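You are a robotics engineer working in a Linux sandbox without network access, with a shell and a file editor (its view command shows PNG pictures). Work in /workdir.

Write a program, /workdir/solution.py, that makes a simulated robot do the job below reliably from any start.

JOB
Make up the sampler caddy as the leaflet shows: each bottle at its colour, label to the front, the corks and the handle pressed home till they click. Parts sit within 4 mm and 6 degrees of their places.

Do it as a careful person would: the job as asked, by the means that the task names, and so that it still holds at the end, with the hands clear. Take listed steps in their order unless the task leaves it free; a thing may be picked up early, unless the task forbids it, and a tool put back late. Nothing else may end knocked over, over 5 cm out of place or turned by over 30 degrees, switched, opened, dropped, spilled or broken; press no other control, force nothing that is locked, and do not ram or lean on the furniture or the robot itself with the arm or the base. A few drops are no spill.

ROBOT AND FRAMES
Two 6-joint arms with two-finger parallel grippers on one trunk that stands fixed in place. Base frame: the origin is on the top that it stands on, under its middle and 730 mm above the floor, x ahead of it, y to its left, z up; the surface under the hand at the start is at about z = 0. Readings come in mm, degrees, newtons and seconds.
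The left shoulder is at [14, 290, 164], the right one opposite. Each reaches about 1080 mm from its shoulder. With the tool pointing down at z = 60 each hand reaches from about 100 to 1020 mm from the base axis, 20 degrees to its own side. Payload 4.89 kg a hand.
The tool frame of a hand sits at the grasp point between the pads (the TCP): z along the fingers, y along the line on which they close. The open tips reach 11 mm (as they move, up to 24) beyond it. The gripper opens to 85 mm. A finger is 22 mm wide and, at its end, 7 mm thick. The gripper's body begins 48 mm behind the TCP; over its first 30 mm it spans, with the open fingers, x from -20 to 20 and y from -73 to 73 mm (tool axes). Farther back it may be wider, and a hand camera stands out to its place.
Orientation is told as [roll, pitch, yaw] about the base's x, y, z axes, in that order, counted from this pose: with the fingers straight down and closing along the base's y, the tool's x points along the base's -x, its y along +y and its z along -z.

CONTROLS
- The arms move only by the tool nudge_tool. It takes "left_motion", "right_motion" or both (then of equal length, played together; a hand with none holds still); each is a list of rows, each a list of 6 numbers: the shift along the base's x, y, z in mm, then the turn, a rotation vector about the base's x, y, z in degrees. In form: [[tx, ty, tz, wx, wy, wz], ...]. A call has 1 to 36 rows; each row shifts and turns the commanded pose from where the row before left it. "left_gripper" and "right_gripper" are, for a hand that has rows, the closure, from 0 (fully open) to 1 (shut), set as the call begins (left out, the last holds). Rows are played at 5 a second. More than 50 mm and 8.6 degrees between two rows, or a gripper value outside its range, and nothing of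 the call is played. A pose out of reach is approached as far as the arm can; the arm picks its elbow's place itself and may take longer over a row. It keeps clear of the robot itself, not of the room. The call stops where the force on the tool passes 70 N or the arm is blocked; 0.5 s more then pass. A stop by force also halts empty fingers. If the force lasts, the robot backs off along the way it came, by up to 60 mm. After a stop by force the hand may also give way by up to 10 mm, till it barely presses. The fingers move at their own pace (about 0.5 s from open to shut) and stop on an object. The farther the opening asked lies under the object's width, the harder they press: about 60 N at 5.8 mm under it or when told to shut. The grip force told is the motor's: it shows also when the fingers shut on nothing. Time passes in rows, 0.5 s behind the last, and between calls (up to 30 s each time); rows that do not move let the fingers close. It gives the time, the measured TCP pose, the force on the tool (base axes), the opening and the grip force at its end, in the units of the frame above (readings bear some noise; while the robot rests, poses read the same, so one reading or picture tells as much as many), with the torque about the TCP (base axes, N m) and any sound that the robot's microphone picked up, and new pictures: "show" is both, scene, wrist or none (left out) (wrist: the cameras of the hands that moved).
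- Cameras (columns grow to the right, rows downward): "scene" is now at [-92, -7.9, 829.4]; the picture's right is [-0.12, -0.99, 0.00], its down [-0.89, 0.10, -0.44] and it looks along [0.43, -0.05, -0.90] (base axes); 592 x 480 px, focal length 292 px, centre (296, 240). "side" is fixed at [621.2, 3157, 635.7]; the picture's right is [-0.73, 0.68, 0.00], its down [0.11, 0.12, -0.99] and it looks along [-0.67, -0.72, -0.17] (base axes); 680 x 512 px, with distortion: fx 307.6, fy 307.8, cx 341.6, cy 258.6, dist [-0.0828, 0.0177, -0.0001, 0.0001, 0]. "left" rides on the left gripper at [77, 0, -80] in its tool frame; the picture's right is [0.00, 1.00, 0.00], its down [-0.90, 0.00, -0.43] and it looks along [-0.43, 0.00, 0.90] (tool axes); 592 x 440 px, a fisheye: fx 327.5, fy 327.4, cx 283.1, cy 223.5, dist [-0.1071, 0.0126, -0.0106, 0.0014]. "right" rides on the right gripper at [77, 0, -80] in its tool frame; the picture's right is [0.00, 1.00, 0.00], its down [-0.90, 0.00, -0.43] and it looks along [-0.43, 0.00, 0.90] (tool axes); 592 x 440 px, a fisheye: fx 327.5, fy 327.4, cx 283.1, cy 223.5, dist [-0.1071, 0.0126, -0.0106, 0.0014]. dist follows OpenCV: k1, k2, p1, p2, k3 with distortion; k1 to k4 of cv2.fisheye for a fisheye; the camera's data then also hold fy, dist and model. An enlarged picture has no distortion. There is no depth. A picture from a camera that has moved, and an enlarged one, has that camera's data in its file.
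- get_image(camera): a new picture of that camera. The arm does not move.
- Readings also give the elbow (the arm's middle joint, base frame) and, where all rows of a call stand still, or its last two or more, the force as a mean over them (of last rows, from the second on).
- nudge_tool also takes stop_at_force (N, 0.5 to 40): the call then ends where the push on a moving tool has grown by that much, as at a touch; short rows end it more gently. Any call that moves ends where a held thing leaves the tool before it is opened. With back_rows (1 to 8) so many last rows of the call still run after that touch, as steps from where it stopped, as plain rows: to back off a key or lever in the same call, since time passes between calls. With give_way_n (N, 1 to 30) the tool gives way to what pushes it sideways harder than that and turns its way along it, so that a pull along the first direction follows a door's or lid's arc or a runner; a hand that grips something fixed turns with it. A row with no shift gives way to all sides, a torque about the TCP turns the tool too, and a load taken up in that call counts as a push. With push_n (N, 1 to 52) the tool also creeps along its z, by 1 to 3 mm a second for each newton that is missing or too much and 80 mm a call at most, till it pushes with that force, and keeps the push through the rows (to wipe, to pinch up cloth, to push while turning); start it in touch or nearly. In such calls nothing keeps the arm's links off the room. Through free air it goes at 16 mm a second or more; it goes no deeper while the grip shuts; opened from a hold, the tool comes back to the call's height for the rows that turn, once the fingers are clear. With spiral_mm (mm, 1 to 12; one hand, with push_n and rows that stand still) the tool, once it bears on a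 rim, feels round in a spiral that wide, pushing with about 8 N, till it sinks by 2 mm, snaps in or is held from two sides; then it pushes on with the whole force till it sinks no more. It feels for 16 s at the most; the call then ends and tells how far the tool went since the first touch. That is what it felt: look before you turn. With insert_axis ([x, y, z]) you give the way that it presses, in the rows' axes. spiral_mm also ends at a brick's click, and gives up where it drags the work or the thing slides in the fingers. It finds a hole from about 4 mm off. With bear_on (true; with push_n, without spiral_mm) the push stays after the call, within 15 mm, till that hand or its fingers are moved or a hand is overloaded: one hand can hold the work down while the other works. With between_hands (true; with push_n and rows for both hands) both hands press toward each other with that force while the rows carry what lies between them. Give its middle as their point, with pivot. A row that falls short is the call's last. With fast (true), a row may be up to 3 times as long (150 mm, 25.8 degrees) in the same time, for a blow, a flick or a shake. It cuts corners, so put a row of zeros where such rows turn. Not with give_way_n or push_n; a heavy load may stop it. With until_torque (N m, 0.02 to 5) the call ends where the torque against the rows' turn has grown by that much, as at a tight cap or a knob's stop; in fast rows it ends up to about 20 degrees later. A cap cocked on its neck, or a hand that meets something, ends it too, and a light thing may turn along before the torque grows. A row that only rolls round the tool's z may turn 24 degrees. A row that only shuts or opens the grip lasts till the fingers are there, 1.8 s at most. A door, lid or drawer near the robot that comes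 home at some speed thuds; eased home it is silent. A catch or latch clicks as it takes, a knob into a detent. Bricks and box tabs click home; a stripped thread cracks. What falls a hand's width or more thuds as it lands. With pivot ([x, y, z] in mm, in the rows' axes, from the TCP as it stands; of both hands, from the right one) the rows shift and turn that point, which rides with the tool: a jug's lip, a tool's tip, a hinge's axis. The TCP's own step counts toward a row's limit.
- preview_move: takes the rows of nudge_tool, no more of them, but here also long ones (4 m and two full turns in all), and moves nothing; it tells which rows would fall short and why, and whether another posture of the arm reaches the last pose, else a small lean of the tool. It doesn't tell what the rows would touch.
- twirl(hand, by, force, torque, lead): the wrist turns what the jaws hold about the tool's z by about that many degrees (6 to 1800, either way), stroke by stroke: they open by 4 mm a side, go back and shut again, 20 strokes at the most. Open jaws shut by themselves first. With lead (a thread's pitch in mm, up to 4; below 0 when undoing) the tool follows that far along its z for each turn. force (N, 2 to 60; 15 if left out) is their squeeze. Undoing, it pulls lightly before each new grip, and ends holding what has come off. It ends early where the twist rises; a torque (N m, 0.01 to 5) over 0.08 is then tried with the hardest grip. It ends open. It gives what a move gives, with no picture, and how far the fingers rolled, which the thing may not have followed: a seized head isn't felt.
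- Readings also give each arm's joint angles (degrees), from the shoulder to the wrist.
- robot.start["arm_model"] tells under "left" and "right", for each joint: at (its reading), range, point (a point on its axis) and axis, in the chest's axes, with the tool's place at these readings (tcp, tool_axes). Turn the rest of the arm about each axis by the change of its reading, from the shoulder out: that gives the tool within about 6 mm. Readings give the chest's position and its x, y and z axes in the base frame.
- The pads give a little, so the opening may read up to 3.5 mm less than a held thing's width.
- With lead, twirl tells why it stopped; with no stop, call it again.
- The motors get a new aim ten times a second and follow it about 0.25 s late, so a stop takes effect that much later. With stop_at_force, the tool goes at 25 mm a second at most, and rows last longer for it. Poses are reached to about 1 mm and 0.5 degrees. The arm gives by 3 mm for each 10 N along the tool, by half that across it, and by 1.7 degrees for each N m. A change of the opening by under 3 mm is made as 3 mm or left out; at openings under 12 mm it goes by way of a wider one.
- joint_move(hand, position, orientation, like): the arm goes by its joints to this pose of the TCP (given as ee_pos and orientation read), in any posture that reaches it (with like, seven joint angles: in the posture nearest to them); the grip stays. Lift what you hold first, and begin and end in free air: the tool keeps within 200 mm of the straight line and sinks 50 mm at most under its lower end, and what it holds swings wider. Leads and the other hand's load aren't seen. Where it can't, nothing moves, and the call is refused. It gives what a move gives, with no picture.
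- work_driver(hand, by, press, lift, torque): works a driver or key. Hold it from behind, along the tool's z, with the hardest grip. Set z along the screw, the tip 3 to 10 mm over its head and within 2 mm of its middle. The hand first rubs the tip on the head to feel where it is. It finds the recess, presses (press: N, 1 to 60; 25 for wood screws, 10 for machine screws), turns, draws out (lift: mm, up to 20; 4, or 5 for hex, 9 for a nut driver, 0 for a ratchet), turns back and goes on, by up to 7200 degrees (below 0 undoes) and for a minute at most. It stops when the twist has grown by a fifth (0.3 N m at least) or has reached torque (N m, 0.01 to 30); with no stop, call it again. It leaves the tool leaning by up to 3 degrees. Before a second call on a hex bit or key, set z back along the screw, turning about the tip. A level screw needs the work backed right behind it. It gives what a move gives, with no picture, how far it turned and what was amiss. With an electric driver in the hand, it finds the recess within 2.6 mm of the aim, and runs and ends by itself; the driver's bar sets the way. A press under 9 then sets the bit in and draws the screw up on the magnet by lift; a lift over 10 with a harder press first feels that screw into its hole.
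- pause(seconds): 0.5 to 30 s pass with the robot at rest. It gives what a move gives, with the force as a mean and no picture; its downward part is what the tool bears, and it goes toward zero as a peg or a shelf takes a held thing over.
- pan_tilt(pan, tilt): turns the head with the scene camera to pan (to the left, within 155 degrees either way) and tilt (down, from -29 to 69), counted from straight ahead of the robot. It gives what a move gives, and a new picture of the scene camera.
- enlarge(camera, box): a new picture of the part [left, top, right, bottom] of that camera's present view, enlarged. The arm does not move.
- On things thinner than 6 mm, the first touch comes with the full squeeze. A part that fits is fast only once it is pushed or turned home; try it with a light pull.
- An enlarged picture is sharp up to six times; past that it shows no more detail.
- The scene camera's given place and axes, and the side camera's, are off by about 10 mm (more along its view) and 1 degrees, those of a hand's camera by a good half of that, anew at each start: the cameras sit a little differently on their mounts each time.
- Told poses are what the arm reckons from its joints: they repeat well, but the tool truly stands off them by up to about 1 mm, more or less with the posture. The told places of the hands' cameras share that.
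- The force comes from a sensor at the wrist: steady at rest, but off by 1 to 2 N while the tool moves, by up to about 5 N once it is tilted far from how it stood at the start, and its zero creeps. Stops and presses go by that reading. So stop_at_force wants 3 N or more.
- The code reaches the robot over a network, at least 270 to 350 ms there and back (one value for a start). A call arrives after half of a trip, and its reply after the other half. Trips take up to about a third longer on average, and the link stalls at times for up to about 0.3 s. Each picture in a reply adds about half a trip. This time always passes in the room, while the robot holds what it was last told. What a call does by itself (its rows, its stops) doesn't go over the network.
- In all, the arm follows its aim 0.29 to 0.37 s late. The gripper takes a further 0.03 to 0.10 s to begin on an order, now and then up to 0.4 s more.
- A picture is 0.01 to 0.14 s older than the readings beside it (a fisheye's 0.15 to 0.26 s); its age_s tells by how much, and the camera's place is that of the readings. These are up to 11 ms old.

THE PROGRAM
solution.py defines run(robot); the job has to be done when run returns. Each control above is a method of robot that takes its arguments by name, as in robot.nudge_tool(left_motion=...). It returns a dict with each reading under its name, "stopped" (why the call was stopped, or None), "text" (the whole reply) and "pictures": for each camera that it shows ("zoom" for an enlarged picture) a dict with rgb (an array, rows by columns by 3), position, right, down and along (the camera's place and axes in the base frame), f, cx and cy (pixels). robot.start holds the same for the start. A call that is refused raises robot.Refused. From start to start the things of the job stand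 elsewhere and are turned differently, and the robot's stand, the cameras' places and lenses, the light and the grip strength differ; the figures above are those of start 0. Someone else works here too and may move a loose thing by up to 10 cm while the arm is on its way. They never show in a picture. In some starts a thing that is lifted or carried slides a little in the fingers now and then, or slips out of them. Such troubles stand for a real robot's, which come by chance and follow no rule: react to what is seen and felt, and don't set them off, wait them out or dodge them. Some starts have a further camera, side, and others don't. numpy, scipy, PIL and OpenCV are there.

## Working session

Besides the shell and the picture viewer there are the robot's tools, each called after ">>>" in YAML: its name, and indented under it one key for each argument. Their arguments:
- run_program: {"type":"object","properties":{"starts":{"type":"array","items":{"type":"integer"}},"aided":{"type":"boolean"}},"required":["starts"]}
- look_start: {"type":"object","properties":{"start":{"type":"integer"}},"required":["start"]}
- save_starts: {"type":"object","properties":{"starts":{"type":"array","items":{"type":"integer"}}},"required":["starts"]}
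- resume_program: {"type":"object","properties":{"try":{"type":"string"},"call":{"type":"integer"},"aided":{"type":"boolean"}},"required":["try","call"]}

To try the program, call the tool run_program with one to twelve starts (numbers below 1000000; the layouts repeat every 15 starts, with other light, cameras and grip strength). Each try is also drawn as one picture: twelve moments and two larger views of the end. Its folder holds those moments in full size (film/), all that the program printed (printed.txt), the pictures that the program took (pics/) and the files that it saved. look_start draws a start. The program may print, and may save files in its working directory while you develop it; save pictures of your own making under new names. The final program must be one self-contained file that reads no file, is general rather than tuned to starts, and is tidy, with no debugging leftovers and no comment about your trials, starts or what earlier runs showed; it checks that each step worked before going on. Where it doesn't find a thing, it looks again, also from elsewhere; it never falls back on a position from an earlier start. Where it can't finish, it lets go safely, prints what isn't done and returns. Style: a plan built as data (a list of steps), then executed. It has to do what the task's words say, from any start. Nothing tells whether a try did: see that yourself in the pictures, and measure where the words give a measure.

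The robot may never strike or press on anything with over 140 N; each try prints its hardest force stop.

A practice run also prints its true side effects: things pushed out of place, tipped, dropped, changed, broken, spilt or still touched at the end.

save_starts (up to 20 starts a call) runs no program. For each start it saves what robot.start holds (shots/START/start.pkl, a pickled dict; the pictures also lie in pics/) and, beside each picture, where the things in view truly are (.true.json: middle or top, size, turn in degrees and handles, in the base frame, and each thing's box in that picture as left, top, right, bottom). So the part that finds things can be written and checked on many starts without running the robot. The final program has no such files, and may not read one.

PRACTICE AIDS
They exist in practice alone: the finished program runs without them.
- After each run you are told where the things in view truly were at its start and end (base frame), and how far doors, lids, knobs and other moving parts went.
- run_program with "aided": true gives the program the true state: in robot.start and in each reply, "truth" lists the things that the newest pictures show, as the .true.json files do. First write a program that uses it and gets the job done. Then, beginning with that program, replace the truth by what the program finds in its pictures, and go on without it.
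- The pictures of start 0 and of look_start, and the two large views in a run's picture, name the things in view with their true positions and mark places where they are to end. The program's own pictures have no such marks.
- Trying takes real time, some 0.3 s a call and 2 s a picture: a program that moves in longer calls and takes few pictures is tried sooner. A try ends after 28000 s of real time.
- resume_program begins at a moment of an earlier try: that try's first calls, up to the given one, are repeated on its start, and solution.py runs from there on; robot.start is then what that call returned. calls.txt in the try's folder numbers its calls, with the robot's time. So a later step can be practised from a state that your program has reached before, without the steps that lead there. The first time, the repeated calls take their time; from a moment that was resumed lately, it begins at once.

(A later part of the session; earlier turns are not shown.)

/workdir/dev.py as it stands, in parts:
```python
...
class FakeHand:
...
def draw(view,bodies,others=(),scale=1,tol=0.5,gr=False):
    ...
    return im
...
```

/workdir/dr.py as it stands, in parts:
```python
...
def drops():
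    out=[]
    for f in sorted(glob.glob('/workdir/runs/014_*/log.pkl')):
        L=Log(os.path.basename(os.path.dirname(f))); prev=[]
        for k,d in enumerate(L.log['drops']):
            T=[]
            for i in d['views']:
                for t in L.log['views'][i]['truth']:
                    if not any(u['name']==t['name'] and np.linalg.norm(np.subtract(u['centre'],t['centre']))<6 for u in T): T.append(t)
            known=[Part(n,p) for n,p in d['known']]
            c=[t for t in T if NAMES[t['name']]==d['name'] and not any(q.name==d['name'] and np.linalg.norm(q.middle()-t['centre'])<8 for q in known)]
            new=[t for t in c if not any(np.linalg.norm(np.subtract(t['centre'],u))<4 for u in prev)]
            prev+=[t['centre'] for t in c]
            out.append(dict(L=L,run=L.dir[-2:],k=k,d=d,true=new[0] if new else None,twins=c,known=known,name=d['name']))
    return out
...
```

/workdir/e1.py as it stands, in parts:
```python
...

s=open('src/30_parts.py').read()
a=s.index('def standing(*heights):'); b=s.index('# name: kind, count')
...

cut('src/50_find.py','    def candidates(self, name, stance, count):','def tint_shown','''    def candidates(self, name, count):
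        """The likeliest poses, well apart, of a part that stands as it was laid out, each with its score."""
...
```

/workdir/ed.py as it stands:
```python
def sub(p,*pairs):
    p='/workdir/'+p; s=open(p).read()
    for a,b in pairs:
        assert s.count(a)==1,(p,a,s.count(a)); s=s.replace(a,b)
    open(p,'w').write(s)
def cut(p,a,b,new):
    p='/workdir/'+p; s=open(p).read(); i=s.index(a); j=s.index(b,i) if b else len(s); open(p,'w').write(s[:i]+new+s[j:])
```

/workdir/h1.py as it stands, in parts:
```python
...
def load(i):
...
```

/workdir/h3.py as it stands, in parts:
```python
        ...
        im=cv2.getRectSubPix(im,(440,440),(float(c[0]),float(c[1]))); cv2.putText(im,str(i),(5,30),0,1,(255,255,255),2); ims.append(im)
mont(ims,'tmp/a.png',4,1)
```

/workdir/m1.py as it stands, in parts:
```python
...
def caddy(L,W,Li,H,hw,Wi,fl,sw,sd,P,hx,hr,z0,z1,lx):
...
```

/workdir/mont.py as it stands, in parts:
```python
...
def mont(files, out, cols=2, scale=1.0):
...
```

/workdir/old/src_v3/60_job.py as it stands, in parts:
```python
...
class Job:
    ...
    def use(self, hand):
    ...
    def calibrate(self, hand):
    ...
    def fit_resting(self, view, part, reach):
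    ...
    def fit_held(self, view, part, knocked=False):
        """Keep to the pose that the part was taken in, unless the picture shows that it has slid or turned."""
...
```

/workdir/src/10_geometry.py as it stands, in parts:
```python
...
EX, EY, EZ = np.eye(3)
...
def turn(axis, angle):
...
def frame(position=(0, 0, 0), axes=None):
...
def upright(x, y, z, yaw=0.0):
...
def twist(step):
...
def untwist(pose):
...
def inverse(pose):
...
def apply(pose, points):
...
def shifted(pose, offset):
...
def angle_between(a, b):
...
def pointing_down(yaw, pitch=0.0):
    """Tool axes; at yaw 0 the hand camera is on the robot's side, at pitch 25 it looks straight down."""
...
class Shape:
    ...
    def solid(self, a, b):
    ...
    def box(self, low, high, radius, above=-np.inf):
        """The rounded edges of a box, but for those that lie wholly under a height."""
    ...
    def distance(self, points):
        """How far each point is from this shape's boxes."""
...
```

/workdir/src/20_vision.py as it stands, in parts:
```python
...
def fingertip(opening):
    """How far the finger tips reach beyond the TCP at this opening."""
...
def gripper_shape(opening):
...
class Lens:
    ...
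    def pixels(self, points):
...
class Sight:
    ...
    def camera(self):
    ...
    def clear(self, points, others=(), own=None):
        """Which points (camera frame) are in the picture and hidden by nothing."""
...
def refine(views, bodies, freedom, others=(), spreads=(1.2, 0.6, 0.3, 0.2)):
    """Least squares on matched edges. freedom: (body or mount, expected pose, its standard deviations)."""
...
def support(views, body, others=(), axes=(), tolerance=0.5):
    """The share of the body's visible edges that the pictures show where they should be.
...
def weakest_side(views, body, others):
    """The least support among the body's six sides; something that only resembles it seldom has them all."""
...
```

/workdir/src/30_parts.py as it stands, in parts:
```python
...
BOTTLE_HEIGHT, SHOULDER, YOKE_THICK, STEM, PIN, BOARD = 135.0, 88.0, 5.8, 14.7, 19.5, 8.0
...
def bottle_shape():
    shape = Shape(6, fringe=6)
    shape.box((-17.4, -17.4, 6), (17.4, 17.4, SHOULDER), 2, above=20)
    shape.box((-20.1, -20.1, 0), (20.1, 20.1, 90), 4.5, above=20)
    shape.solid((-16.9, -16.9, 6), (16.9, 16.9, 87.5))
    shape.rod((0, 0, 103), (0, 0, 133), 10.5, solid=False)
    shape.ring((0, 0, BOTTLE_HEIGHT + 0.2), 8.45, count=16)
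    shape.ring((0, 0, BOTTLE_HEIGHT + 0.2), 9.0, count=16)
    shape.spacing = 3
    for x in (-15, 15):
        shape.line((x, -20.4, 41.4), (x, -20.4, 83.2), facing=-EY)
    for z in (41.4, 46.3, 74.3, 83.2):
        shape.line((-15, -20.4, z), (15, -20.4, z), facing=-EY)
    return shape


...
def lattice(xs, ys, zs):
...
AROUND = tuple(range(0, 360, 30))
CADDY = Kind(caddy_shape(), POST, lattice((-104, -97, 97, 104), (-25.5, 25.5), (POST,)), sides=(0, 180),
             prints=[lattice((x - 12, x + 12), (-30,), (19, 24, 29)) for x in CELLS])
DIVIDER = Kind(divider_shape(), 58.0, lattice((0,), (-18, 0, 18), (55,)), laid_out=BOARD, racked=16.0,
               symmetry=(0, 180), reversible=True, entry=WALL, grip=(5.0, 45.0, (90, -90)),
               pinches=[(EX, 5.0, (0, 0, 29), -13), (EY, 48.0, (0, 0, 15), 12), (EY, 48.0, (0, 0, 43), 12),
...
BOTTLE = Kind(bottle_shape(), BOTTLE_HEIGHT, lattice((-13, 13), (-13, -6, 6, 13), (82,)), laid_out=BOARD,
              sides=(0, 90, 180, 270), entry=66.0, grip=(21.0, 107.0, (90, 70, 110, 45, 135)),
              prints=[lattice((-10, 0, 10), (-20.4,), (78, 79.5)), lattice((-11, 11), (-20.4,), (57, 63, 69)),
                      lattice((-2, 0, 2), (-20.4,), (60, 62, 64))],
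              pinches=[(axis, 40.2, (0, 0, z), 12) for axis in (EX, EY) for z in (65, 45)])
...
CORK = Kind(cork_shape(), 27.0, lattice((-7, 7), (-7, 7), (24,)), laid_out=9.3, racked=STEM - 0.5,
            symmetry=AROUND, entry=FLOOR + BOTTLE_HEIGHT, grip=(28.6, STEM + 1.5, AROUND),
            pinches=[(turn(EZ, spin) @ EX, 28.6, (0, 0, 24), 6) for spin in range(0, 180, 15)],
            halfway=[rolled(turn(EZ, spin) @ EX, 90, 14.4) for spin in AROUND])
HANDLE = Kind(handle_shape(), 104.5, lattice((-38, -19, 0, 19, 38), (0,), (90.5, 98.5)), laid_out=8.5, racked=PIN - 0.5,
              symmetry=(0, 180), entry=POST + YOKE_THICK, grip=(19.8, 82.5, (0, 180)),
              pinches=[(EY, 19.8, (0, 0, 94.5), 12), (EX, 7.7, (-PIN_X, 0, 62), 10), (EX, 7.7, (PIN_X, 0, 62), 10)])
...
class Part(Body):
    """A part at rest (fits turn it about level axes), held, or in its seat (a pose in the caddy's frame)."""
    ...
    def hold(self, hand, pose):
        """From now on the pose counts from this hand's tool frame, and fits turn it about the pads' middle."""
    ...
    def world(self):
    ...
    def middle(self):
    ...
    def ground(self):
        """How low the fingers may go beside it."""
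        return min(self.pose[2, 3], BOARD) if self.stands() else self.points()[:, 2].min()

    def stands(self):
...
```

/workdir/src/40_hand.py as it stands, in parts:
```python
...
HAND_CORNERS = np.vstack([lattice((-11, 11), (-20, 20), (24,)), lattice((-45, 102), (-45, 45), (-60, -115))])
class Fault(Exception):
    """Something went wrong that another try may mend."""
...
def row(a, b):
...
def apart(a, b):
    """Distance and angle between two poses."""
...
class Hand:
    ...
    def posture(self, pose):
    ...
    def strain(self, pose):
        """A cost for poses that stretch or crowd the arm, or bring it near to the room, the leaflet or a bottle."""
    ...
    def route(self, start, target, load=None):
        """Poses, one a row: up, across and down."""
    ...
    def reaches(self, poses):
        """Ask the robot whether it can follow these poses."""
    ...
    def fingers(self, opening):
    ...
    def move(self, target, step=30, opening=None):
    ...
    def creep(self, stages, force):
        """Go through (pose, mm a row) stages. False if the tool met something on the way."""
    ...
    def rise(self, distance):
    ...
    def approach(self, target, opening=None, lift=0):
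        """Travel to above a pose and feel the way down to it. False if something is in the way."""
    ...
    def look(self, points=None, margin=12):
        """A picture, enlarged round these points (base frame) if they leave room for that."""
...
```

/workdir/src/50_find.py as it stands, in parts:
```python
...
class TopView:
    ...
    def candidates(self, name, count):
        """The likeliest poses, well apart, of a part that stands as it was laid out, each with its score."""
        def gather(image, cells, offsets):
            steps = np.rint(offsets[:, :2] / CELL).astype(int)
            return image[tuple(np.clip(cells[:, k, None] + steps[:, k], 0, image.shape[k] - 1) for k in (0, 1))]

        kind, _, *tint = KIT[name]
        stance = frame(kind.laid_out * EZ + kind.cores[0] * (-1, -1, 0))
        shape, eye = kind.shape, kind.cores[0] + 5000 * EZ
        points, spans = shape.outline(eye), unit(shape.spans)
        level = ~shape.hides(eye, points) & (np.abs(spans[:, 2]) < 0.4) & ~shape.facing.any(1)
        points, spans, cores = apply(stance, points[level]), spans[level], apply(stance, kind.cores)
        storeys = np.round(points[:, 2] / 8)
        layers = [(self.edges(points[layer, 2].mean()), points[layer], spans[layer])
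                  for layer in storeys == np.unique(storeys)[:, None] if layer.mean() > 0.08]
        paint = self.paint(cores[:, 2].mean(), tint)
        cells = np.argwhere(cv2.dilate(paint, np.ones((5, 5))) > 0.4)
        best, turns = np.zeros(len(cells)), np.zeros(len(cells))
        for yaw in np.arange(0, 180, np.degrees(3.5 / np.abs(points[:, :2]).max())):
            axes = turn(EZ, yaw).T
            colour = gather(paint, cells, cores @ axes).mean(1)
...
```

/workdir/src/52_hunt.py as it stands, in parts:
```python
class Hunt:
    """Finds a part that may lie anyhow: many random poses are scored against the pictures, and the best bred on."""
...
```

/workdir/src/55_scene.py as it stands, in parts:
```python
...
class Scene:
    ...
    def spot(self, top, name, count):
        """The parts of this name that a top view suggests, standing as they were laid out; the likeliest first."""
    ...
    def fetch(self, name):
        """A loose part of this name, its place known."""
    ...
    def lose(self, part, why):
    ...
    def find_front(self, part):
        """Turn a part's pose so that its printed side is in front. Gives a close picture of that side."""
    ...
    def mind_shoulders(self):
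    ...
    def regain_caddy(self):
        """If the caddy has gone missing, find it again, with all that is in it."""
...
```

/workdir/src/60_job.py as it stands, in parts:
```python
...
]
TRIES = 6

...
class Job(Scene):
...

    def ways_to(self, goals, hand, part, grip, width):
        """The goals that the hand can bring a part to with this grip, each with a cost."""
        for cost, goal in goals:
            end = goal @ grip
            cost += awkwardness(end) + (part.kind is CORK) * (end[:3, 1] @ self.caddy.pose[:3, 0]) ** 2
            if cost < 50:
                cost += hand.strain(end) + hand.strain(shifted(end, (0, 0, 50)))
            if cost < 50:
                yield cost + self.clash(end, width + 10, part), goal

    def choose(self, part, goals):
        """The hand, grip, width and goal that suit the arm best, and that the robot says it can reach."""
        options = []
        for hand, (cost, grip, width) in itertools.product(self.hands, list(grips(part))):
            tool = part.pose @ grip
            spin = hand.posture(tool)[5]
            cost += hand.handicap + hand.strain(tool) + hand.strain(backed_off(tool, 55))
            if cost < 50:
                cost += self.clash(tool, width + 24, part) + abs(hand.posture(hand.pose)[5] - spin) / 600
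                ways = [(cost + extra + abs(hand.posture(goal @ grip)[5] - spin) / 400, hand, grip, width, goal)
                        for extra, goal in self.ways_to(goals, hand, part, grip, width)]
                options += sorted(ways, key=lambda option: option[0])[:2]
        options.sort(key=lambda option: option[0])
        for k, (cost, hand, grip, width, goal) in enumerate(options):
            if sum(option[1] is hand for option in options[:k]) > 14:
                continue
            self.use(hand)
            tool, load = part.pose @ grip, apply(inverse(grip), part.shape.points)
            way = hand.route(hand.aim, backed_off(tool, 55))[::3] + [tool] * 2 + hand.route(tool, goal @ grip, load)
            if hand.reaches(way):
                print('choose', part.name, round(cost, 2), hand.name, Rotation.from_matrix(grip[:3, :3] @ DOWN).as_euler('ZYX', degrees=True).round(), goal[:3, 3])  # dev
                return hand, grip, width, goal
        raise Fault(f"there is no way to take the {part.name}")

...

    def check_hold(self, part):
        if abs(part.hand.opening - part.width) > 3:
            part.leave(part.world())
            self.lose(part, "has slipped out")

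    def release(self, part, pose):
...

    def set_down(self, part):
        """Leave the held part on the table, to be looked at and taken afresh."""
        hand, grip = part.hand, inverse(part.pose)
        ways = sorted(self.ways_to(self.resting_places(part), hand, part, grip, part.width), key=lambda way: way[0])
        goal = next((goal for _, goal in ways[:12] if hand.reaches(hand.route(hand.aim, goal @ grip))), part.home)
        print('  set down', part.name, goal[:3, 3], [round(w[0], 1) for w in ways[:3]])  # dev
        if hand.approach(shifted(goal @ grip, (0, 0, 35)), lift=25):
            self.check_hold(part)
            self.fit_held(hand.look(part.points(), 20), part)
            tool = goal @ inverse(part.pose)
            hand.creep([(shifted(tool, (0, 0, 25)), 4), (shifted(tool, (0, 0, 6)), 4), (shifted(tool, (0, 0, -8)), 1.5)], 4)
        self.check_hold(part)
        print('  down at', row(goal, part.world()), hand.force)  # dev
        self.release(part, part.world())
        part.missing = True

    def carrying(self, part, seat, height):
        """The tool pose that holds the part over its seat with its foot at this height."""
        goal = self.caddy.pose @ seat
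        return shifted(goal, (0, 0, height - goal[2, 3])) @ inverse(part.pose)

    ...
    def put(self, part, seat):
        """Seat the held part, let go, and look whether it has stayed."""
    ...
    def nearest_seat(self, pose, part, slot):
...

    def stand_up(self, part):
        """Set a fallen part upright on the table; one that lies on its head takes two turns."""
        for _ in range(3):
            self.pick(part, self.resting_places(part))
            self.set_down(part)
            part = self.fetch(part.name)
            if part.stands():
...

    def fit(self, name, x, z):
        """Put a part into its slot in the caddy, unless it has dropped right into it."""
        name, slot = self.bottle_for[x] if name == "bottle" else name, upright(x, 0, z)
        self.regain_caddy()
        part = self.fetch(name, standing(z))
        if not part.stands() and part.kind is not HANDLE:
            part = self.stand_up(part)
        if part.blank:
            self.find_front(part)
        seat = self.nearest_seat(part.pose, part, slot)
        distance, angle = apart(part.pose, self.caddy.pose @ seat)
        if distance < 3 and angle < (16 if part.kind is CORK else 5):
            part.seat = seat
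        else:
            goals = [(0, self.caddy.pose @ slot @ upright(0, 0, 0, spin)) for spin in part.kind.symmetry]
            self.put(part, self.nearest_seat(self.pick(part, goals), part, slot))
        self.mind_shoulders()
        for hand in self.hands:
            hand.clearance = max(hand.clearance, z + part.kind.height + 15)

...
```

```bash
cd /workdir && cat > h6.py <<'EOF'
from h1 import *
ims=[]
for i in [int(a) for a in sys.argv[1:]]:
    x,vs=load(i); c=np.array(x['true']['centre']); print(i,c,x['d']['at'][:2,3]-c[:2])
    for v in vs[:4]:
        im=cv2.cvtColor(v.rgb,cv2.COLOR_RGB2BGR); p=v.lens.pixels(apply(inverse(v.camera()),c)); r=v.lens.focal[0]*70/np.linalg.norm(v.camera()[:3,3]-c)
        im=cv2.resize(cv2.getRectSubPix(im,(int(2*r),int(2*r)),tuple(p.astype(float))),(220,220),interpolation=cv2.INTER_CUBIC); cv2.putText(im,str(i),(5,20),0,.7,(255,255,255),2); ims.append(im)
mont(ims,'tmp/a.png',8,1)
EOF
python3 h6.py 13 44 7 42 24 41 19 29
```

```text
13 [365. -72.  23.] [-33.59  -1.85]
44 [ 173. -168.   24.] [179.39  11.35]
7 [187. 385.  58.] [ 64.95 -31.28]
42 [395. -43.  15.] [-129.31   -6.43]
24 [ 312. -307.   25.] [-79.52  -4.47]
41 [256. -26.  12.] [ -1.5  -12.43]
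19 [355. 332.  31.] [72.31 41.97]
29 [290.  29.  22.] [-60.24 101.32]
```

View /workdir/tmp/a.png

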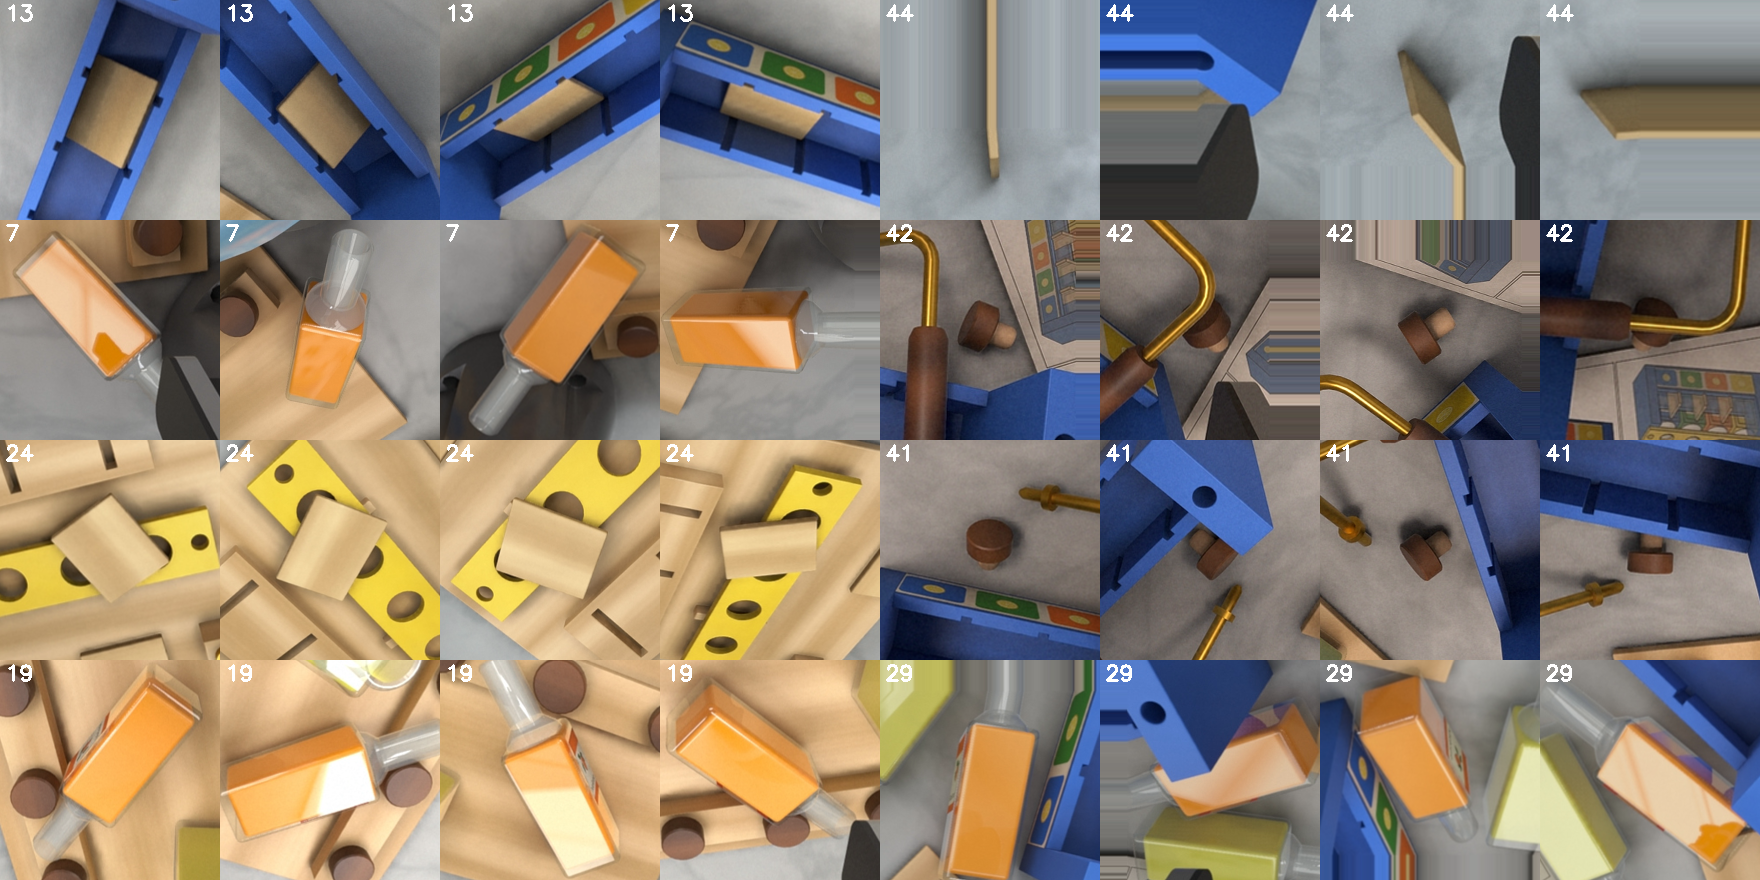

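```bash
cd /workdir && cat f3.py; cat sv.py | head -30; cat g2.py
```

```text
from sv import *
import time
class S(Scene):
    def __init__(s): s.parts=[]; s.caddy=None; s.refuted=[]
import builtins
for r in (sys.argv[1:] or RUNS[6:]):
    L,views,parts=survey(r); s=S(); t0=time.time(); P=builtins.print; builtins.print=lambda *a:None
    s.overview=views+[L.view(i,views[0].mount) for i in range(7,11)]
    s.parts=s.spot(TopView(survey(r,False)[1],*TABLE),'caddy',CADDY.stances,1); s.caddy=s.parts[0]
    e=np.linalg.norm(s.caddy.pose[:2,3]-[p for p in parts if p.name=='caddy'][0].pose[:2,3])
    s.caddy.pose=[p for p in parts if p.name=='caddy'][0].pose
    s.take_stock(); builtins.print=P
    out=' '.join('%s %.1f'%(p.name[:3],min(np.linalg.norm(p.pose[:2,3]-q.pose[:2,3]) for q in parts if q.name==p.name)) for p in s.parts[1:])
    print(r[9:],'%.0fs'%(time.time()-t0),len(s.parts),'caddy %.1f'%e,out,'bare',len(s.bare))
    o=''
    for p in s.parts:
        if p.kind.sides:
            q=[q for q in parts if q.name==p.name][0]; k0=round(wrap(heading(q.pose[:,0])-heading(p.pose[:,0]))/90)*90
            o+=' |'
            for side in p.kind.sides:
                d,v=max(((print_detail(v,p,side+k0,s.known()),v) for v in s.overview),key=lambda x:x[0])
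                o+=' %02d'%(100*print_contrast(v,p,side+k0)) if d>.2 else ' --'
    print('      ',o)
from dev import *
NAMES = {'sampler caddy': 'caddy', 'caddy divider': 'divider', 'neck yoke': 'yoke', 'wood topped cork': 'cork', 'caddy handle': 'handle',
         'lemon sampler bottle': 'lemon bottle', 'melon sampler bottle': 'melon bottle', 'pistachio sampler bottle': 'pistachio bottle', 'aniseed sampler bottle': 'aniseed bottle'}
RUNS=sorted(os.path.basename(os.path.dirname(f)) for f in glob.glob('/workdir/runs/01[12]_*/log.pkl'))
def true_parts(views):
    parts=[]
    for v in views:
        for t in v.truth:
            n=NAMES[t['name']]; k=kind_of(n); p=upright(t['centre'][0],t['centre'][1],k.stances[0][2,3],t['yaw'])
            if not any(q.name==n and np.linalg.norm(q.pose[:3,3]-p[:3,3])<20 for q in parts): parts.append(Part(n,p,k.stances[0]))
    return parts
def survey(run,calibrated=True):
    L=Log(run); n=7 if run[:3]>='012' else 6
    m=[v['mount'] for v in L.log['views'] if v['hand']=='left'][-1]
    mount=Body(pose=m.copy() if calibrated else np.eye(4))
    views=[L.view(i,mount) for i in range(n)]
    return L,views,true_parts(views)
# offline: plan the picks for all layouts with the new strain
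from dev import *
import json, builtins
NAMES = {'sampler caddy': 'caddy', 'caddy divider': 'divider', 'neck yoke': 'yoke', 'wood topped cork': 'cork', 'caddy handle': 'handle',
         'lemon sampler bottle': 'lemon bottle', 'melon sampler bottle': 'melon bottle', 'pistachio sampler bottle': 'pistachio bottle', 'aniseed sampler bottle': 'aniseed bottle'}
def job_of(s):
    class R: start=pickle.load(open(f'shots/{s}/start.pkl','rb'))
    j=Job(R)
    for f in glob.glob(f'shots/{s}/**/*.true.json',recursive=True):
        d=json.load(open(f)); d=d['things'] if isinstance(d,dict) else d
        for t in d:
            if t['name'] in NAMES:
                n=NAMES[t['name']]; k=KIT[n][0]; p=upright(t['centre'][0],t['centre'][1],k.stances[0][2,3],t['yaw'])
                if not any(q.name==n and np.linalg.norm(q.pose[:3,3]-p[:3,3])<20 for q in j.parts): j.parts.append(Part(n,p,k.stances[0]))
    if len(j.parts)<12: return None
    j.caddy=[p for p in j.parts if p.name=='caddy'][0]
    places = np.array([part.pose[:2, 3] for part in j.parts]); across = np.linalg.svd(places - places.mean(0))[2][1]
    for h in j.hands: h.room = upright(*places.mean(0), 0, wrap(heading(across), 180)); h.reaches=lambda p:True
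    j.use=lambda h:setattr(j,'hand',h); j.hand=j.hands[0]; j.mind_shoulders(); return j
if __name__=='__main__':
  for s in range(15):
    j=job_of(s)
    if j is None: continue
    out=[]; P=builtins.print; builtins.print=lambda *a:out.append('%s %.1f%s'%(a[1][:3],a[2],'R'*(a[3]=='right')))
    lim=j.hands[0].swing_limit
    B=dict(zip(CELLS,['lemon bottle','melon bottle','pistachio bottle','aniseed bottle']))
    for st in PLAN:
        if st[0]!='fit': continue
        n=B[st[2]] if st[1]=='bottle' else st[1]; c=[p for p in j.parts if p.name==n and p.seat is None]
        if not c: continue
        part=c[0]; slot=upright(st[2],0,st[3])
        try:
            _,_,_,goal=j.choose(part,[(0,j.caddy.pose@slot@upright(0,0,0,sp)) for sp in part.kind.symmetry]); part.pose=goal; part.seat=slot; j.mind_shoulders()
        except Fault: out.append(n+' FAIL')
    builtins.print=P; print(s,len(j.parts),j.hand.room[:2,3].round(),'%.0f lim %.0f'%(heading(j.hand.room[:,0]),lim),' '.join(out))
```

```bash
cd /workdir && cat > e2.py <<'EOF'
from ed import sub, cut
cut('src/60_job.py','TRIES = 6','    def ways_to(','''TRIES, DETOUR = 10, 14


def backed_off(pose, distance):
    return shifted(pose, -distance * pose[:3, 2])


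def awkwardness(tool):
    """A cost for a tool that leans far, or whose fingers do not close level."""
    if tool[2, 2] > -0.4 or abs(tool[2, 1]) > 0.6:
        return np.inf
    return 10 * max(0, 0.75 + tool[2, 2]) + (tool[2, 1] / 0.25) ** 2


def standing_grips(kind):
    width, tips, yaws = kind.grip
    for yaw, pitch in itertools.product(yaws, (0, 15, 25, 35, -15)):
        axes, lean = pointing_down(yaw, pitch), np.sin(np.radians(pitch))
        end = turn(EZ, yaw) @ (-9 * lean, 0, tips + 11 * abs(lean))
        cost = (pitch / 22) ** 2 + (pitch < 0) * 0.5 + (kind is BOTTLE) * ((yaw - 90) / 25) ** 2
        yield cost, frame(end - fingertip(width) * axes[:, 2], axes), width


def fallen_grips(kind):
    for (closing, width, point, beyond), angle, sign in itertools.product(kind.pinches, range(5, 360, 10), (1, -1)):
        along = turn(closing, angle) @ (EX if closing[2] else EZ)
        axes = np.column_stack([np.cross(sign * closing, along), sign * closing, along])
        yield 0, frame(point + (beyond - fingertip(width)) * along, axes), width


def grips(part):
    """The ways to take a part as it rests: (cost, the tool's pose in the part's frame, the width between the pads)."""
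    floor = part.ground()
    for cost, grip, width in (standing_grips if part.stands() else fallen_grips)(part.kind):
        tool = part.pose @ grip
        if awkwardness(tool) < np.inf:
            tips = apply(tool, lattice((-11, 11), (-width / 2 - 14, width / 2 + 14), (fingertip(width),)))
            raised = shifted(tool, (0, 0, max(0, floor - tips[:, 2].min())))
            yield cost + awkwardness(tool), inverse(part.pose) @ raised, width


def open_width(part, width):
    return width + (24 if part.stands() else 14)


class Job(Scene):
    """The steps of the plan. Each checks its own result and raises Fault if it has to be tried again."""

    def __init__(self, robot):
        super().__init__(robot)
        self.failed_grips = []

    def clash(self, tool, opening, part):
        """A cost for the hand coming too near to the table or to other parts."""
        shape = gripper_shape(opening)
        shape.solid((20, -28, -115), (102, 28, -60))
        shape.solid((-45, -45, -290), (45, 45, -110))
        points = np.vstack([other.points() for other in self.parts if other is not part])
        gap = min(shape.distance(apply(inverse(tool), points)).min(), apply(tool, HAND_CORNERS[4:])[:, 2].min() - BOARD)
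        return max(0, 7 - gap) ** 2 / 3 + 10 * (gap <= 0)

    def resting_places(self, part):
        """Poses, each with a cost, in which a part could be left on the bare table; standing is best."""
        if part.kind is HANDLE:
            return [(0, part.home)]
        others = np.vstack([other.points()[:, :2] for other in self.parts if other is not part])
        bases = np.array([hand.base[:2] for hand in self.hands] + [(0, 0)])
        room = 40 + np.abs(part.shape.points[:, :2]).max()
        spots = [spot for spot in self.bare if spot[0] < 400 and np.linalg.norm(bases - spot, axis=1).min() > 170
                 and np.linalg.norm(others - spot, axis=1).min() > room]
        spots.sort(key=lambda spot: np.linalg.norm(spot - (240, 80)))
        stances = [(0, np.eye(4))] + [(10, stance) for stance in part.kind.halfway if not part.stands()]
        return [(cost, upright(*spot, 0, yaw) @ stance) for spot in spots[:12:3] for yaw in AROUND
                for cost, stance in stances]

''')
cut('src/60_job.py','    def choose(self, part, goals):','    def check_hold(','''    def options(self, part, goals):
        """The ways to take a part to one of the goals, the cheapest first: (cost, hand, grip, width, goal)."""
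        goals, options = [(cost, goal @ flip) for cost, goal in goals for flip in part.kind.flips], []
        for hand, (cost, grip, width) in itertools.product(self.hands, list(grips(part))):
            tool = part.pose @ grip
            spin = hand.posture(tool)[5]
            cost += hand.handicap + hand.strain(tool) + hand.strain(backed_off(tool, 55))
            cost += 5 * sum(np.less(apart(tool, failed), 25).all() for failed in self.failed_grips)
            if cost < 50:
                cost += self.clash(tool, open_width(part, width), part) + abs(hand.posture(hand.pose)[5] - spin) / 600
                ways = [(cost + extra + abs(hand.posture(goal @ grip)[5] - spin) / 400, hand, grip, width, goal)
                        for extra, goal in self.ways_to(goals, hand, part, grip, width)]
                options += sorted(ways, key=lambda option: option[0])[:2]
        return sorted(options, key=lambda option: option[0])

    def ranked(self, part, seats):
        """Easy ways straight to a seat; then the hard ones, among those that lead to a place for a new grip."""
        direct = self.options(part, [(0, seat) for seat in seats])
        yield from (option for option in direct if option[0] <= DETOUR)
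        detours = self.options(part, [(DETOUR + cost, pose) for cost, pose in self.resting_places(part)])
        yield from sorted((option for option in direct + detours if option[0] > DETOUR), key=lambda option: option[0])

    def choose(self, part, seats):
        """The hand, grip, width and goal that suit the arm best, and that the robot says it can reach."""
        asked = []
        for cost, hand, grip, width, goal in self.ranked(part, seats):
            if asked.count(hand) < 20:
                asked.append(hand)
                self.use(hand)
                tool, load = part.pose @ grip, apply(inverse(grip), part.shape.points)
                way = hand.route(hand.aim, backed_off(tool, 55))[::3] + [tool] * 2 + hand.route(tool, goal @ grip, load)
                if hand.reaches(way):
                    print('choose', part.name, round(cost, 2), hand.name, width, 'lean %.0f %.0f' % (angle_between(tool[:3, 2], -EZ), angle_between((goal @ grip)[:3, 2], -EZ)), goal[:3, 3])  # dev
                    return hand, grip, width, goal
        raise Fault(f"there is no way to take the {part.name}")

    def give_up_grip(self, part, tool, why):
        self.failed_grips.append(tool)
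        self.hand.move(backed_off(self.hand.aim, 40))
        self.lose(part, why)

    def pick(self, part, seats):
        """Take a part, if it can be done so that it goes straight to one of the seats. Gives the goal chosen."""
        hand, grip, width, goal = self.choose(part, seats)
        if not hand.calibrated:
            self.calibrate(hand)
        if not hand.approach(backed_off(part.pose @ grip, 55), open_width(part, width)):
            self.give_up_grip(part, part.pose @ grip, "has something in the way")
        if not self.fit_resting(hand.look(part.points(), 20), part, 6 if part.stands() else 3, 0.65 if part.sunk else 0.5):
            self.lose(part, "is not where it was")
        tool = part.pose @ grip
        if not hand.creep([(backed_off(tool, 10), 5), (tool, 5 if part.stands() else 2), (tool, 5)], 6):
            if apart(hand.pose, tool)[0] > (2 if part.stands() else 8):
                self.give_up_grip(part, tool, "has something in the way")
            hand.rise(1)
        hand.fingers(0)
        if abs(hand.opening - width) > 2.5:
            self.refuted.append((part.name, part.middle()))
            hand.fingers(open_width(part, width))
            self.give_up_grip(part, tool, "was missed by the fingers")
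        error = untwist(inverse(hand.pose) @ tool)
        print('  grasp error', error, hand.opening, hand.reply[hand.name + '_grip_force'], hand.force)  # dev
        error[[1, 3] if part.kind is BOTTLE and part.stands() else [1, 3, 5]] = 0
        flip = max(part.kind.flips, key=lambda flip: (goal @ flip)[2, 2])
        part.home, part.width = part.pose @ flip, width
        part.hold(hand, twist(error) @ inverse(grip) @ flip)
        part.firm = part.pose  # dev
        hand.heard.clear()
        return goal @ flip

''')
cut('src/60_job.py','    def set_down(self, part):','    def carrying(','''    def set_down(self, part):
        """Leave the held part on the table, to be looked at and taken afresh."""
        hand, grip = part.hand, inverse(part.pose)
        ways = sorted(self.ways_to(self.resting_places(part), hand, part, grip, part.width), key=lambda way: way[0])
        goal = next((goal for _, goal in ways[:20] if hand.reaches(hand.route(hand.aim, goal @ grip))), part.home)
        print('  set down', part.name, goal[:3, 3], [round(w[0], 1) for w in ways[:3]])  # dev
        if hand.approach(shifted(goal @ grip, (0, 0, 35)), lift=25):
            self.check_hold(part)
            self.fit_held(hand.look(part.points(), 20), part, True)
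            stages = [(25, 4), (6, 4), (-8, 1.5)]
            hand.creep([(shifted(goal, (0, 0, height)) @ inverse(part.pose), step) for height, step in stages], 4)
        self.check_hold(part)
        print('  down at', row(goal, part.world()), hand.force)  # dev
        if part.world()[2, 3] > goal[2, 3] + 6:
            self.bare = [spot for spot in self.bare if np.linalg.norm(spot - goal[:2, 3]) > 50]
            raise Fault(f"something is in the way where the {part.name} was to be set down")
        self.release(part, part.world())
        part.missing = True

''')
cut('src/60_job.py','    def stand_up(self, part):','        self.mind_shoulders()','''    def fit(self, name, x, z):
        """Put a part into its slot in the caddy, unless it has dropped right into it."""
        def off_seat(pose):
            return apart(pose, self.caddy.pose @ self.nearest_seat(pose, part, slot))

        name, slot = self.bottle_for[x] if name == "bottle" else name, upright(x, 0, z)
        self.regain_caddy()
        part = self.fetch(name)
        if part.blank and part.stands():
            self.find_front(part)
        if np.less(off_seat(part.pose), (3, 16 if part.kind is CORK else 5)).all():
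            part.seat = self.nearest_seat(part.pose, part, slot)
        else:
            seats = [self.caddy.pose @ slot @ upright(0, 0, 0, spin) for spin in part.kind.symmetry if not part.blank]
            goal = self.pick(part, seats)
            if off_seat(goal)[0] > 20:
                raise Fault(f"the {name} has to be set down and taken afresh")
            self.put(part, self.nearest_seat(goal, part, slot))
''')
sub('src/30_parts.py',
('return min(self.pose[2, 3], BOARD) if self.stands() else self.points()[:, 2].min()',
 'return min(self.pose[2, 3], BOARD) + 0.8 if self.stands() else self.points()[:, 2].min()'),
('shape.box((-17.4, -17.4, 6), (17.4, 17.4, SHOULDER), 2, above=20)','shape.box((-17.4, -17.4, 6), (17.4, 17.4, SHOULDER), 2)'),
('shape.solid((-16.9, -16.9, 6), (16.9, 16.9, 87.5))','shape.solid((-16.9, -16.9, 6.5), (16.9, 16.9, 87.5))'),
('''laid_out=BOARD,
              sides=(0, 90''','''laid_out=BOARD,
              racked=9.0, sides=(0, 90'''))
sub('src/50_find.py',('~shape.facing.any(1)\n        points, spans, cores','~shape.facing.any(1)\n        level &= points[:, 2] >= kind.racked\n        points, spans, cores'))
sub('sv.py',('k.stances[0][2,3]','k.laid_out'),('Part(n,p,k.stances[0])','Part(n,p)'))
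sub('g2.py',('k.stances[0][2,3]','k.laid_out'),('Part(n,p,k.stances[0])','Part(n,p)'),("[(0,j.caddy.pose@slot@upright(0,0,0,sp)) for","[j.caddy.pose@slot@upright(0,0,0,sp) for"))
sub('f3.py',("'caddy',CADDY.stances,1","'caddy',1"),("    print('      ',o)\n",""),("s.refuted=[]","s.refuted=[]; s.hands=[]; s.hand=FakeHand(np.eye(4)); s.hand.room=np.eye(4); s.hand.swing_limit=0; s.hand.keep_clear_of=lambda p:0; s.hands=[s.hand]"))
EOF
python3 e2.py && (python3 f3.py > tmp/o1 2>&1 & (python3 g2.py; python3 h5.py 4 5 6 7 16 17 18 19 27 28 29 47) > tmp/o2 2>&1; wait); cat tmp/o1 tmp/o2
```

```text
16 19s 14 caddy 2.1 yok 0.5 han 0.7 lem 0.2 pis 0.5 ani 0.2 mel 1.1 cor 0.7 cor 0.6 cor 0.6 cor 1.0 div 0.6 div 0.8 div 0.7 bare 110
17 23s 14 caddy 2.7 yok 0.5 han 1.3 lem 1.1 pis 1.5 ani 1.2 mel 1.5 cor 0.7 cor 1.0 cor 1.0 cor 0.7 div 1.1 div 0.9 div 0.9 bare 125
18 21s 14 caddy 11.1 yok 0.2 han 0.3 lem 1.4 pis 1.0 ani 1.9 mel 2.3 cor 1.3 cor 0.6 cor 0.5 cor 1.1 div 0.5 div 1.2 div 0.9 bare 162
19 24s 14 caddy 12.7 yok 2.0 han 1.9 lem 2.3 pis 1.9 ani 2.6 mel 2.4 cor 1.3 cor 1.0 cor 2.0 cor 2.2 div 0.9 div 1.8 div 2.3 bare 164
21 20s 14 caddy 2.7 yok 1.1 han 0.4 lem 0.7 pis 1.0 ani 0.3 mel 0.7 cor 0.3 cor 0.5 cor 0.8 cor 0.8 div 0.2 div 0.2 div 0.3 bare 119
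23 20s 14 caddy 5.6 yok 0.4 han 0.3 lem 1.4 pis 0.4 ani 0.7 mel 1.1 cor 1.3 cor 0.8 cor 0.7 cor 0.8 div 0.6 div 1.0 div 0.0 bare 112
24 23s 14 caddy 5.8 yok 0.6 han 0.1 lem 0.5 pis 1.4 ani 0.8 mel 0.9 cor 1.0 cor 0.3 cor 0.7 cor 1.0 div 0.3 div 0.6 div 0.7 bare 147
25 23s 14 caddy 5.7 yok 1.0 han 0.7 lem 1.1 pis 1.4 ani 0.2 mel 1.9 cor 1.0 cor 0.5 cor 0.4 cor 0.9 div 0.7 div 1.1 div 0.8 bare 169
26 26s 14 caddy 10.6 yok 0.8 han 1.1 lem 0.6 pis 0.8 ani 0.7 mel 1.4 cor 0.5 cor 1.0 cor 1.3 cor 0.8 div 1.2 div 1.0 div 0.9 bare 161
28 25s 14 caddy 9.3 yok 0.2 han 0.6 lem 0.4 pis 0.7 ani 0.9 mel 0.8 cor 0.8 cor 0.4 cor 0.4 cor 0.4 div 1.5 div 1.2 div 0.6 bare 173
29 20s 14 caddy 5.0 yok 0.7 han 0.2 lem 1.1 pis 1.6 ani 1.0 mel 1.3 cor 0.2 cor 0.3 cor 0.9 cor 0.4 div 0.6 div 0.4 div 0.9 bare 163
0 14 [301. -40.] -0 lim 90 div 0.3 div 0.1 div 0.7 lem 3.5 mel 0.6 pis 0.2 ani 3.5 yok 0.1 cor 0.1 cor 0.6 cor 0.1 cor 0.5 han 1.1
1 14 [318.  54.] 5 lim 90 div 0.4 div 0.2 div 0.4 lem 3.6 mel 0.9 pis 0.3 ani 4.2 yok 0.1 cor 0.5 cor 1.3 cor 0.2 cor 0.9 han 0.1
2 14 [310. -19.] -4 lim 90 div 0.4 div 0.2 div 0.5 lem 4.3 mel 1.4 pis 3.5 ani 4.3 yok 0.2 cor 0.1 cor 0.7 cor 0.2 cor 0.6 han 0.8
3 14 [284.  12.] 15 lim 47 div 0.4 div 0.2 div 0.5 lem 3.4 mel 1.7 pis 0.1 ani 4.2 yok 0.1 cor 0.6 cor 2.6 cor 0.1 cor 1.4 han 0.1
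4 14 [315.  41.] -3 lim 90 div 0.5 div 0.3 div 0.5 lem 3.4 mel 0.3 pis 0.1 ani 3.5 yok 0.2 cor 0.6 cor 0.8 cor 0.2 cor 0.6 han 0.2
5 14 [310.  59.] -9 lim 90 div 0.5 div 0.2 div 0.5 lem 3.6 mel 0.5 pis 0.3 ani 3.7 yok 0.2 cor 0.5 cor 0.5 cor 0.3 cor 0.5 han 0.2
6 14 [204. -21.] 17 lim 9 div 0.3 div 0.1 div 0.4 lem 4.1 mel 7.9R pis 0.5 ani 6.0 yok 0.1 cor 0.5 cor 2.7 cor 0.0 cor 1.1 han 0.1
7 14 [243.   1.] 3 lim 90 div 0.6 div 0.3 div 0.5 lem 5.1 mel 1.4 pis 0.4 ani 4.5 yok 0.2 cor 0.7 cor 2.5 cor 0.2 cor 1.5 han 0.3
8 14 [215. -26.] 14 lim 13 div 0.4 div 0.2 div 0.5 lem 3.6 mel 2.9 pis 0.4 ani 6.4 yok 0.2 cor 0.5 cor 2.7 cor 0.0 cor 1.2 han 0.2
9 14 [283.  22.] 13 lim 49 div 0.5 div 0.3 div 0.5 lem 3.6 mel 1.8 pis 0.3 ani 4.3 yok 0.2 cor 0.6 cor 2.8 cor 0.1 cor 1.5 han 0.2
10 14 [318. -15.] 7 lim 90 div 0.5 div 0.3 div 1.1 lem 3.5 mel 0.5 pis 0.2 ani 3.6 yok 0.3 cor 0.3 cor 1.1 cor 0.1 cor 0.7 han 0.9
11 14 [298.  66.] 8 lim 90 div 0.4 div 0.2 div 0.4 lem 4.2 mel 1.1 pis 0.5 ani 4.2 yok 0.1 cor 0.6 cor 2.2 cor 0.4 cor 1.4 han 0.1
12 14 [292.  92.] 11 lim 73 div 0.5 div 0.3 div 0.5 lem 3.8 mel 1.7 pis 0.8 ani 4.5 yok 0.2 cor 1.4 cor 2.8 cor 0.6 cor 2.3 han 0.2
13 14 [302.  87.] 10 lim 90 div 0.5 div 0.3 div 0.6 lem 3.5 mel 1.1 pis 0.4 ani 4.2 yok 0.3 cor 1.2 cor 2.8 cor 0.6 cor 1.9 han 0.3
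14 14 [288.   6.] -1 lim 90 div 0.5 div 0.3 div 0.6 lem 3.5 mel 0.5 pis 0.1 ani 3.8 yok 0.3 cor 0.6 cor 1.4 cor 0.1 cor 0.8 han 0.3
4 lemo t0 18s  | 0.48 e1.0 t0 | 0.39 | 0.38
5 pist t96 19s  | 0.57 e2.3 t96 | 0.32 | 0.29
6 anis t90 19s  | 0.37 e2.1 t91 | 0.20 | 0.25
7 melo t59 19s  | 0.38 | 0.28 | 0.25
16 lemo t0 18s  | 0.62 e0.6 t0 | 0.33 | 0.31
17 pist t0 18s  | 0.62 e0.4 t0 | 0.57
18 anis t90 18s  | 0.56 e1.4 t90 | 0.34 | 0.34
19 melo t87 11s  | 0.44 e1.2 t87 | 0.28 | 0.20
27 lemo t90 11s  | 0.52 e1.8 t91 | 0.21 | 0.21
28 anis t79 11s  | 0.52 e1.3 t79 | 0.20 | 0.28
29 melo t96 11s  | 0.26 | 0.16 e1.9 t93 | 0.22
47 lemo t90 11s  | 0.41 e0.8 t90 | 0.38 | 0.30
```

```bash
cd /workdir && cat > h7.py <<'EOF'
from h1 import *
ims=[]
for i in [int(a) for a in sys.argv[1:]]:
    x,vs=load(i); c=np.array(x['true']['centre']); at=c[:2]
    part=Part(x['name'],Hunt(vs,x['name']).candidates(at-6,at+6,1)[0]); refine(vs,[part],[(part,part.pose,[2,2,2,2,2,2])],x['known'],(2,1.2,.7,.4))
    print(i,part.middle()-c,weakest_side(vs,part,x['known']),support(vs,part,x['known'],(),.7))
    for v in vs[:5]:
        im=draw(v,[part],x['known'],2,.7); p=v.lens.pixels(apply(inverse(v.camera()),c))*2; r=2*v.lens.focal[0]*80/np.linalg.norm(v.camera()[:3,3]-c)
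        im=cv2.resize(cv2.getRectSubPix(im,(int(2*r),int(2*r)),tuple(p.astype(float))),(380,380),interpolation=cv2.INTER_AREA); cv2.putText(im,str(i),(5,20),0,.7,(255,255,255),2); ims.append(im)
mont(ims,'tmp/a.png',5,1)
EOF
python3 h7.py 6 47 29
```

```text
6 [ 1.49 -0.44  1.42] 0.3671460183709283 0.563509382173776
47 [ 0.33 -0.12  1.05] 0.44674188517500707 0.5511652304770921
29 [-1.33 -0.06  2.06] 0.31133462574646975 0.5879533139258752
```

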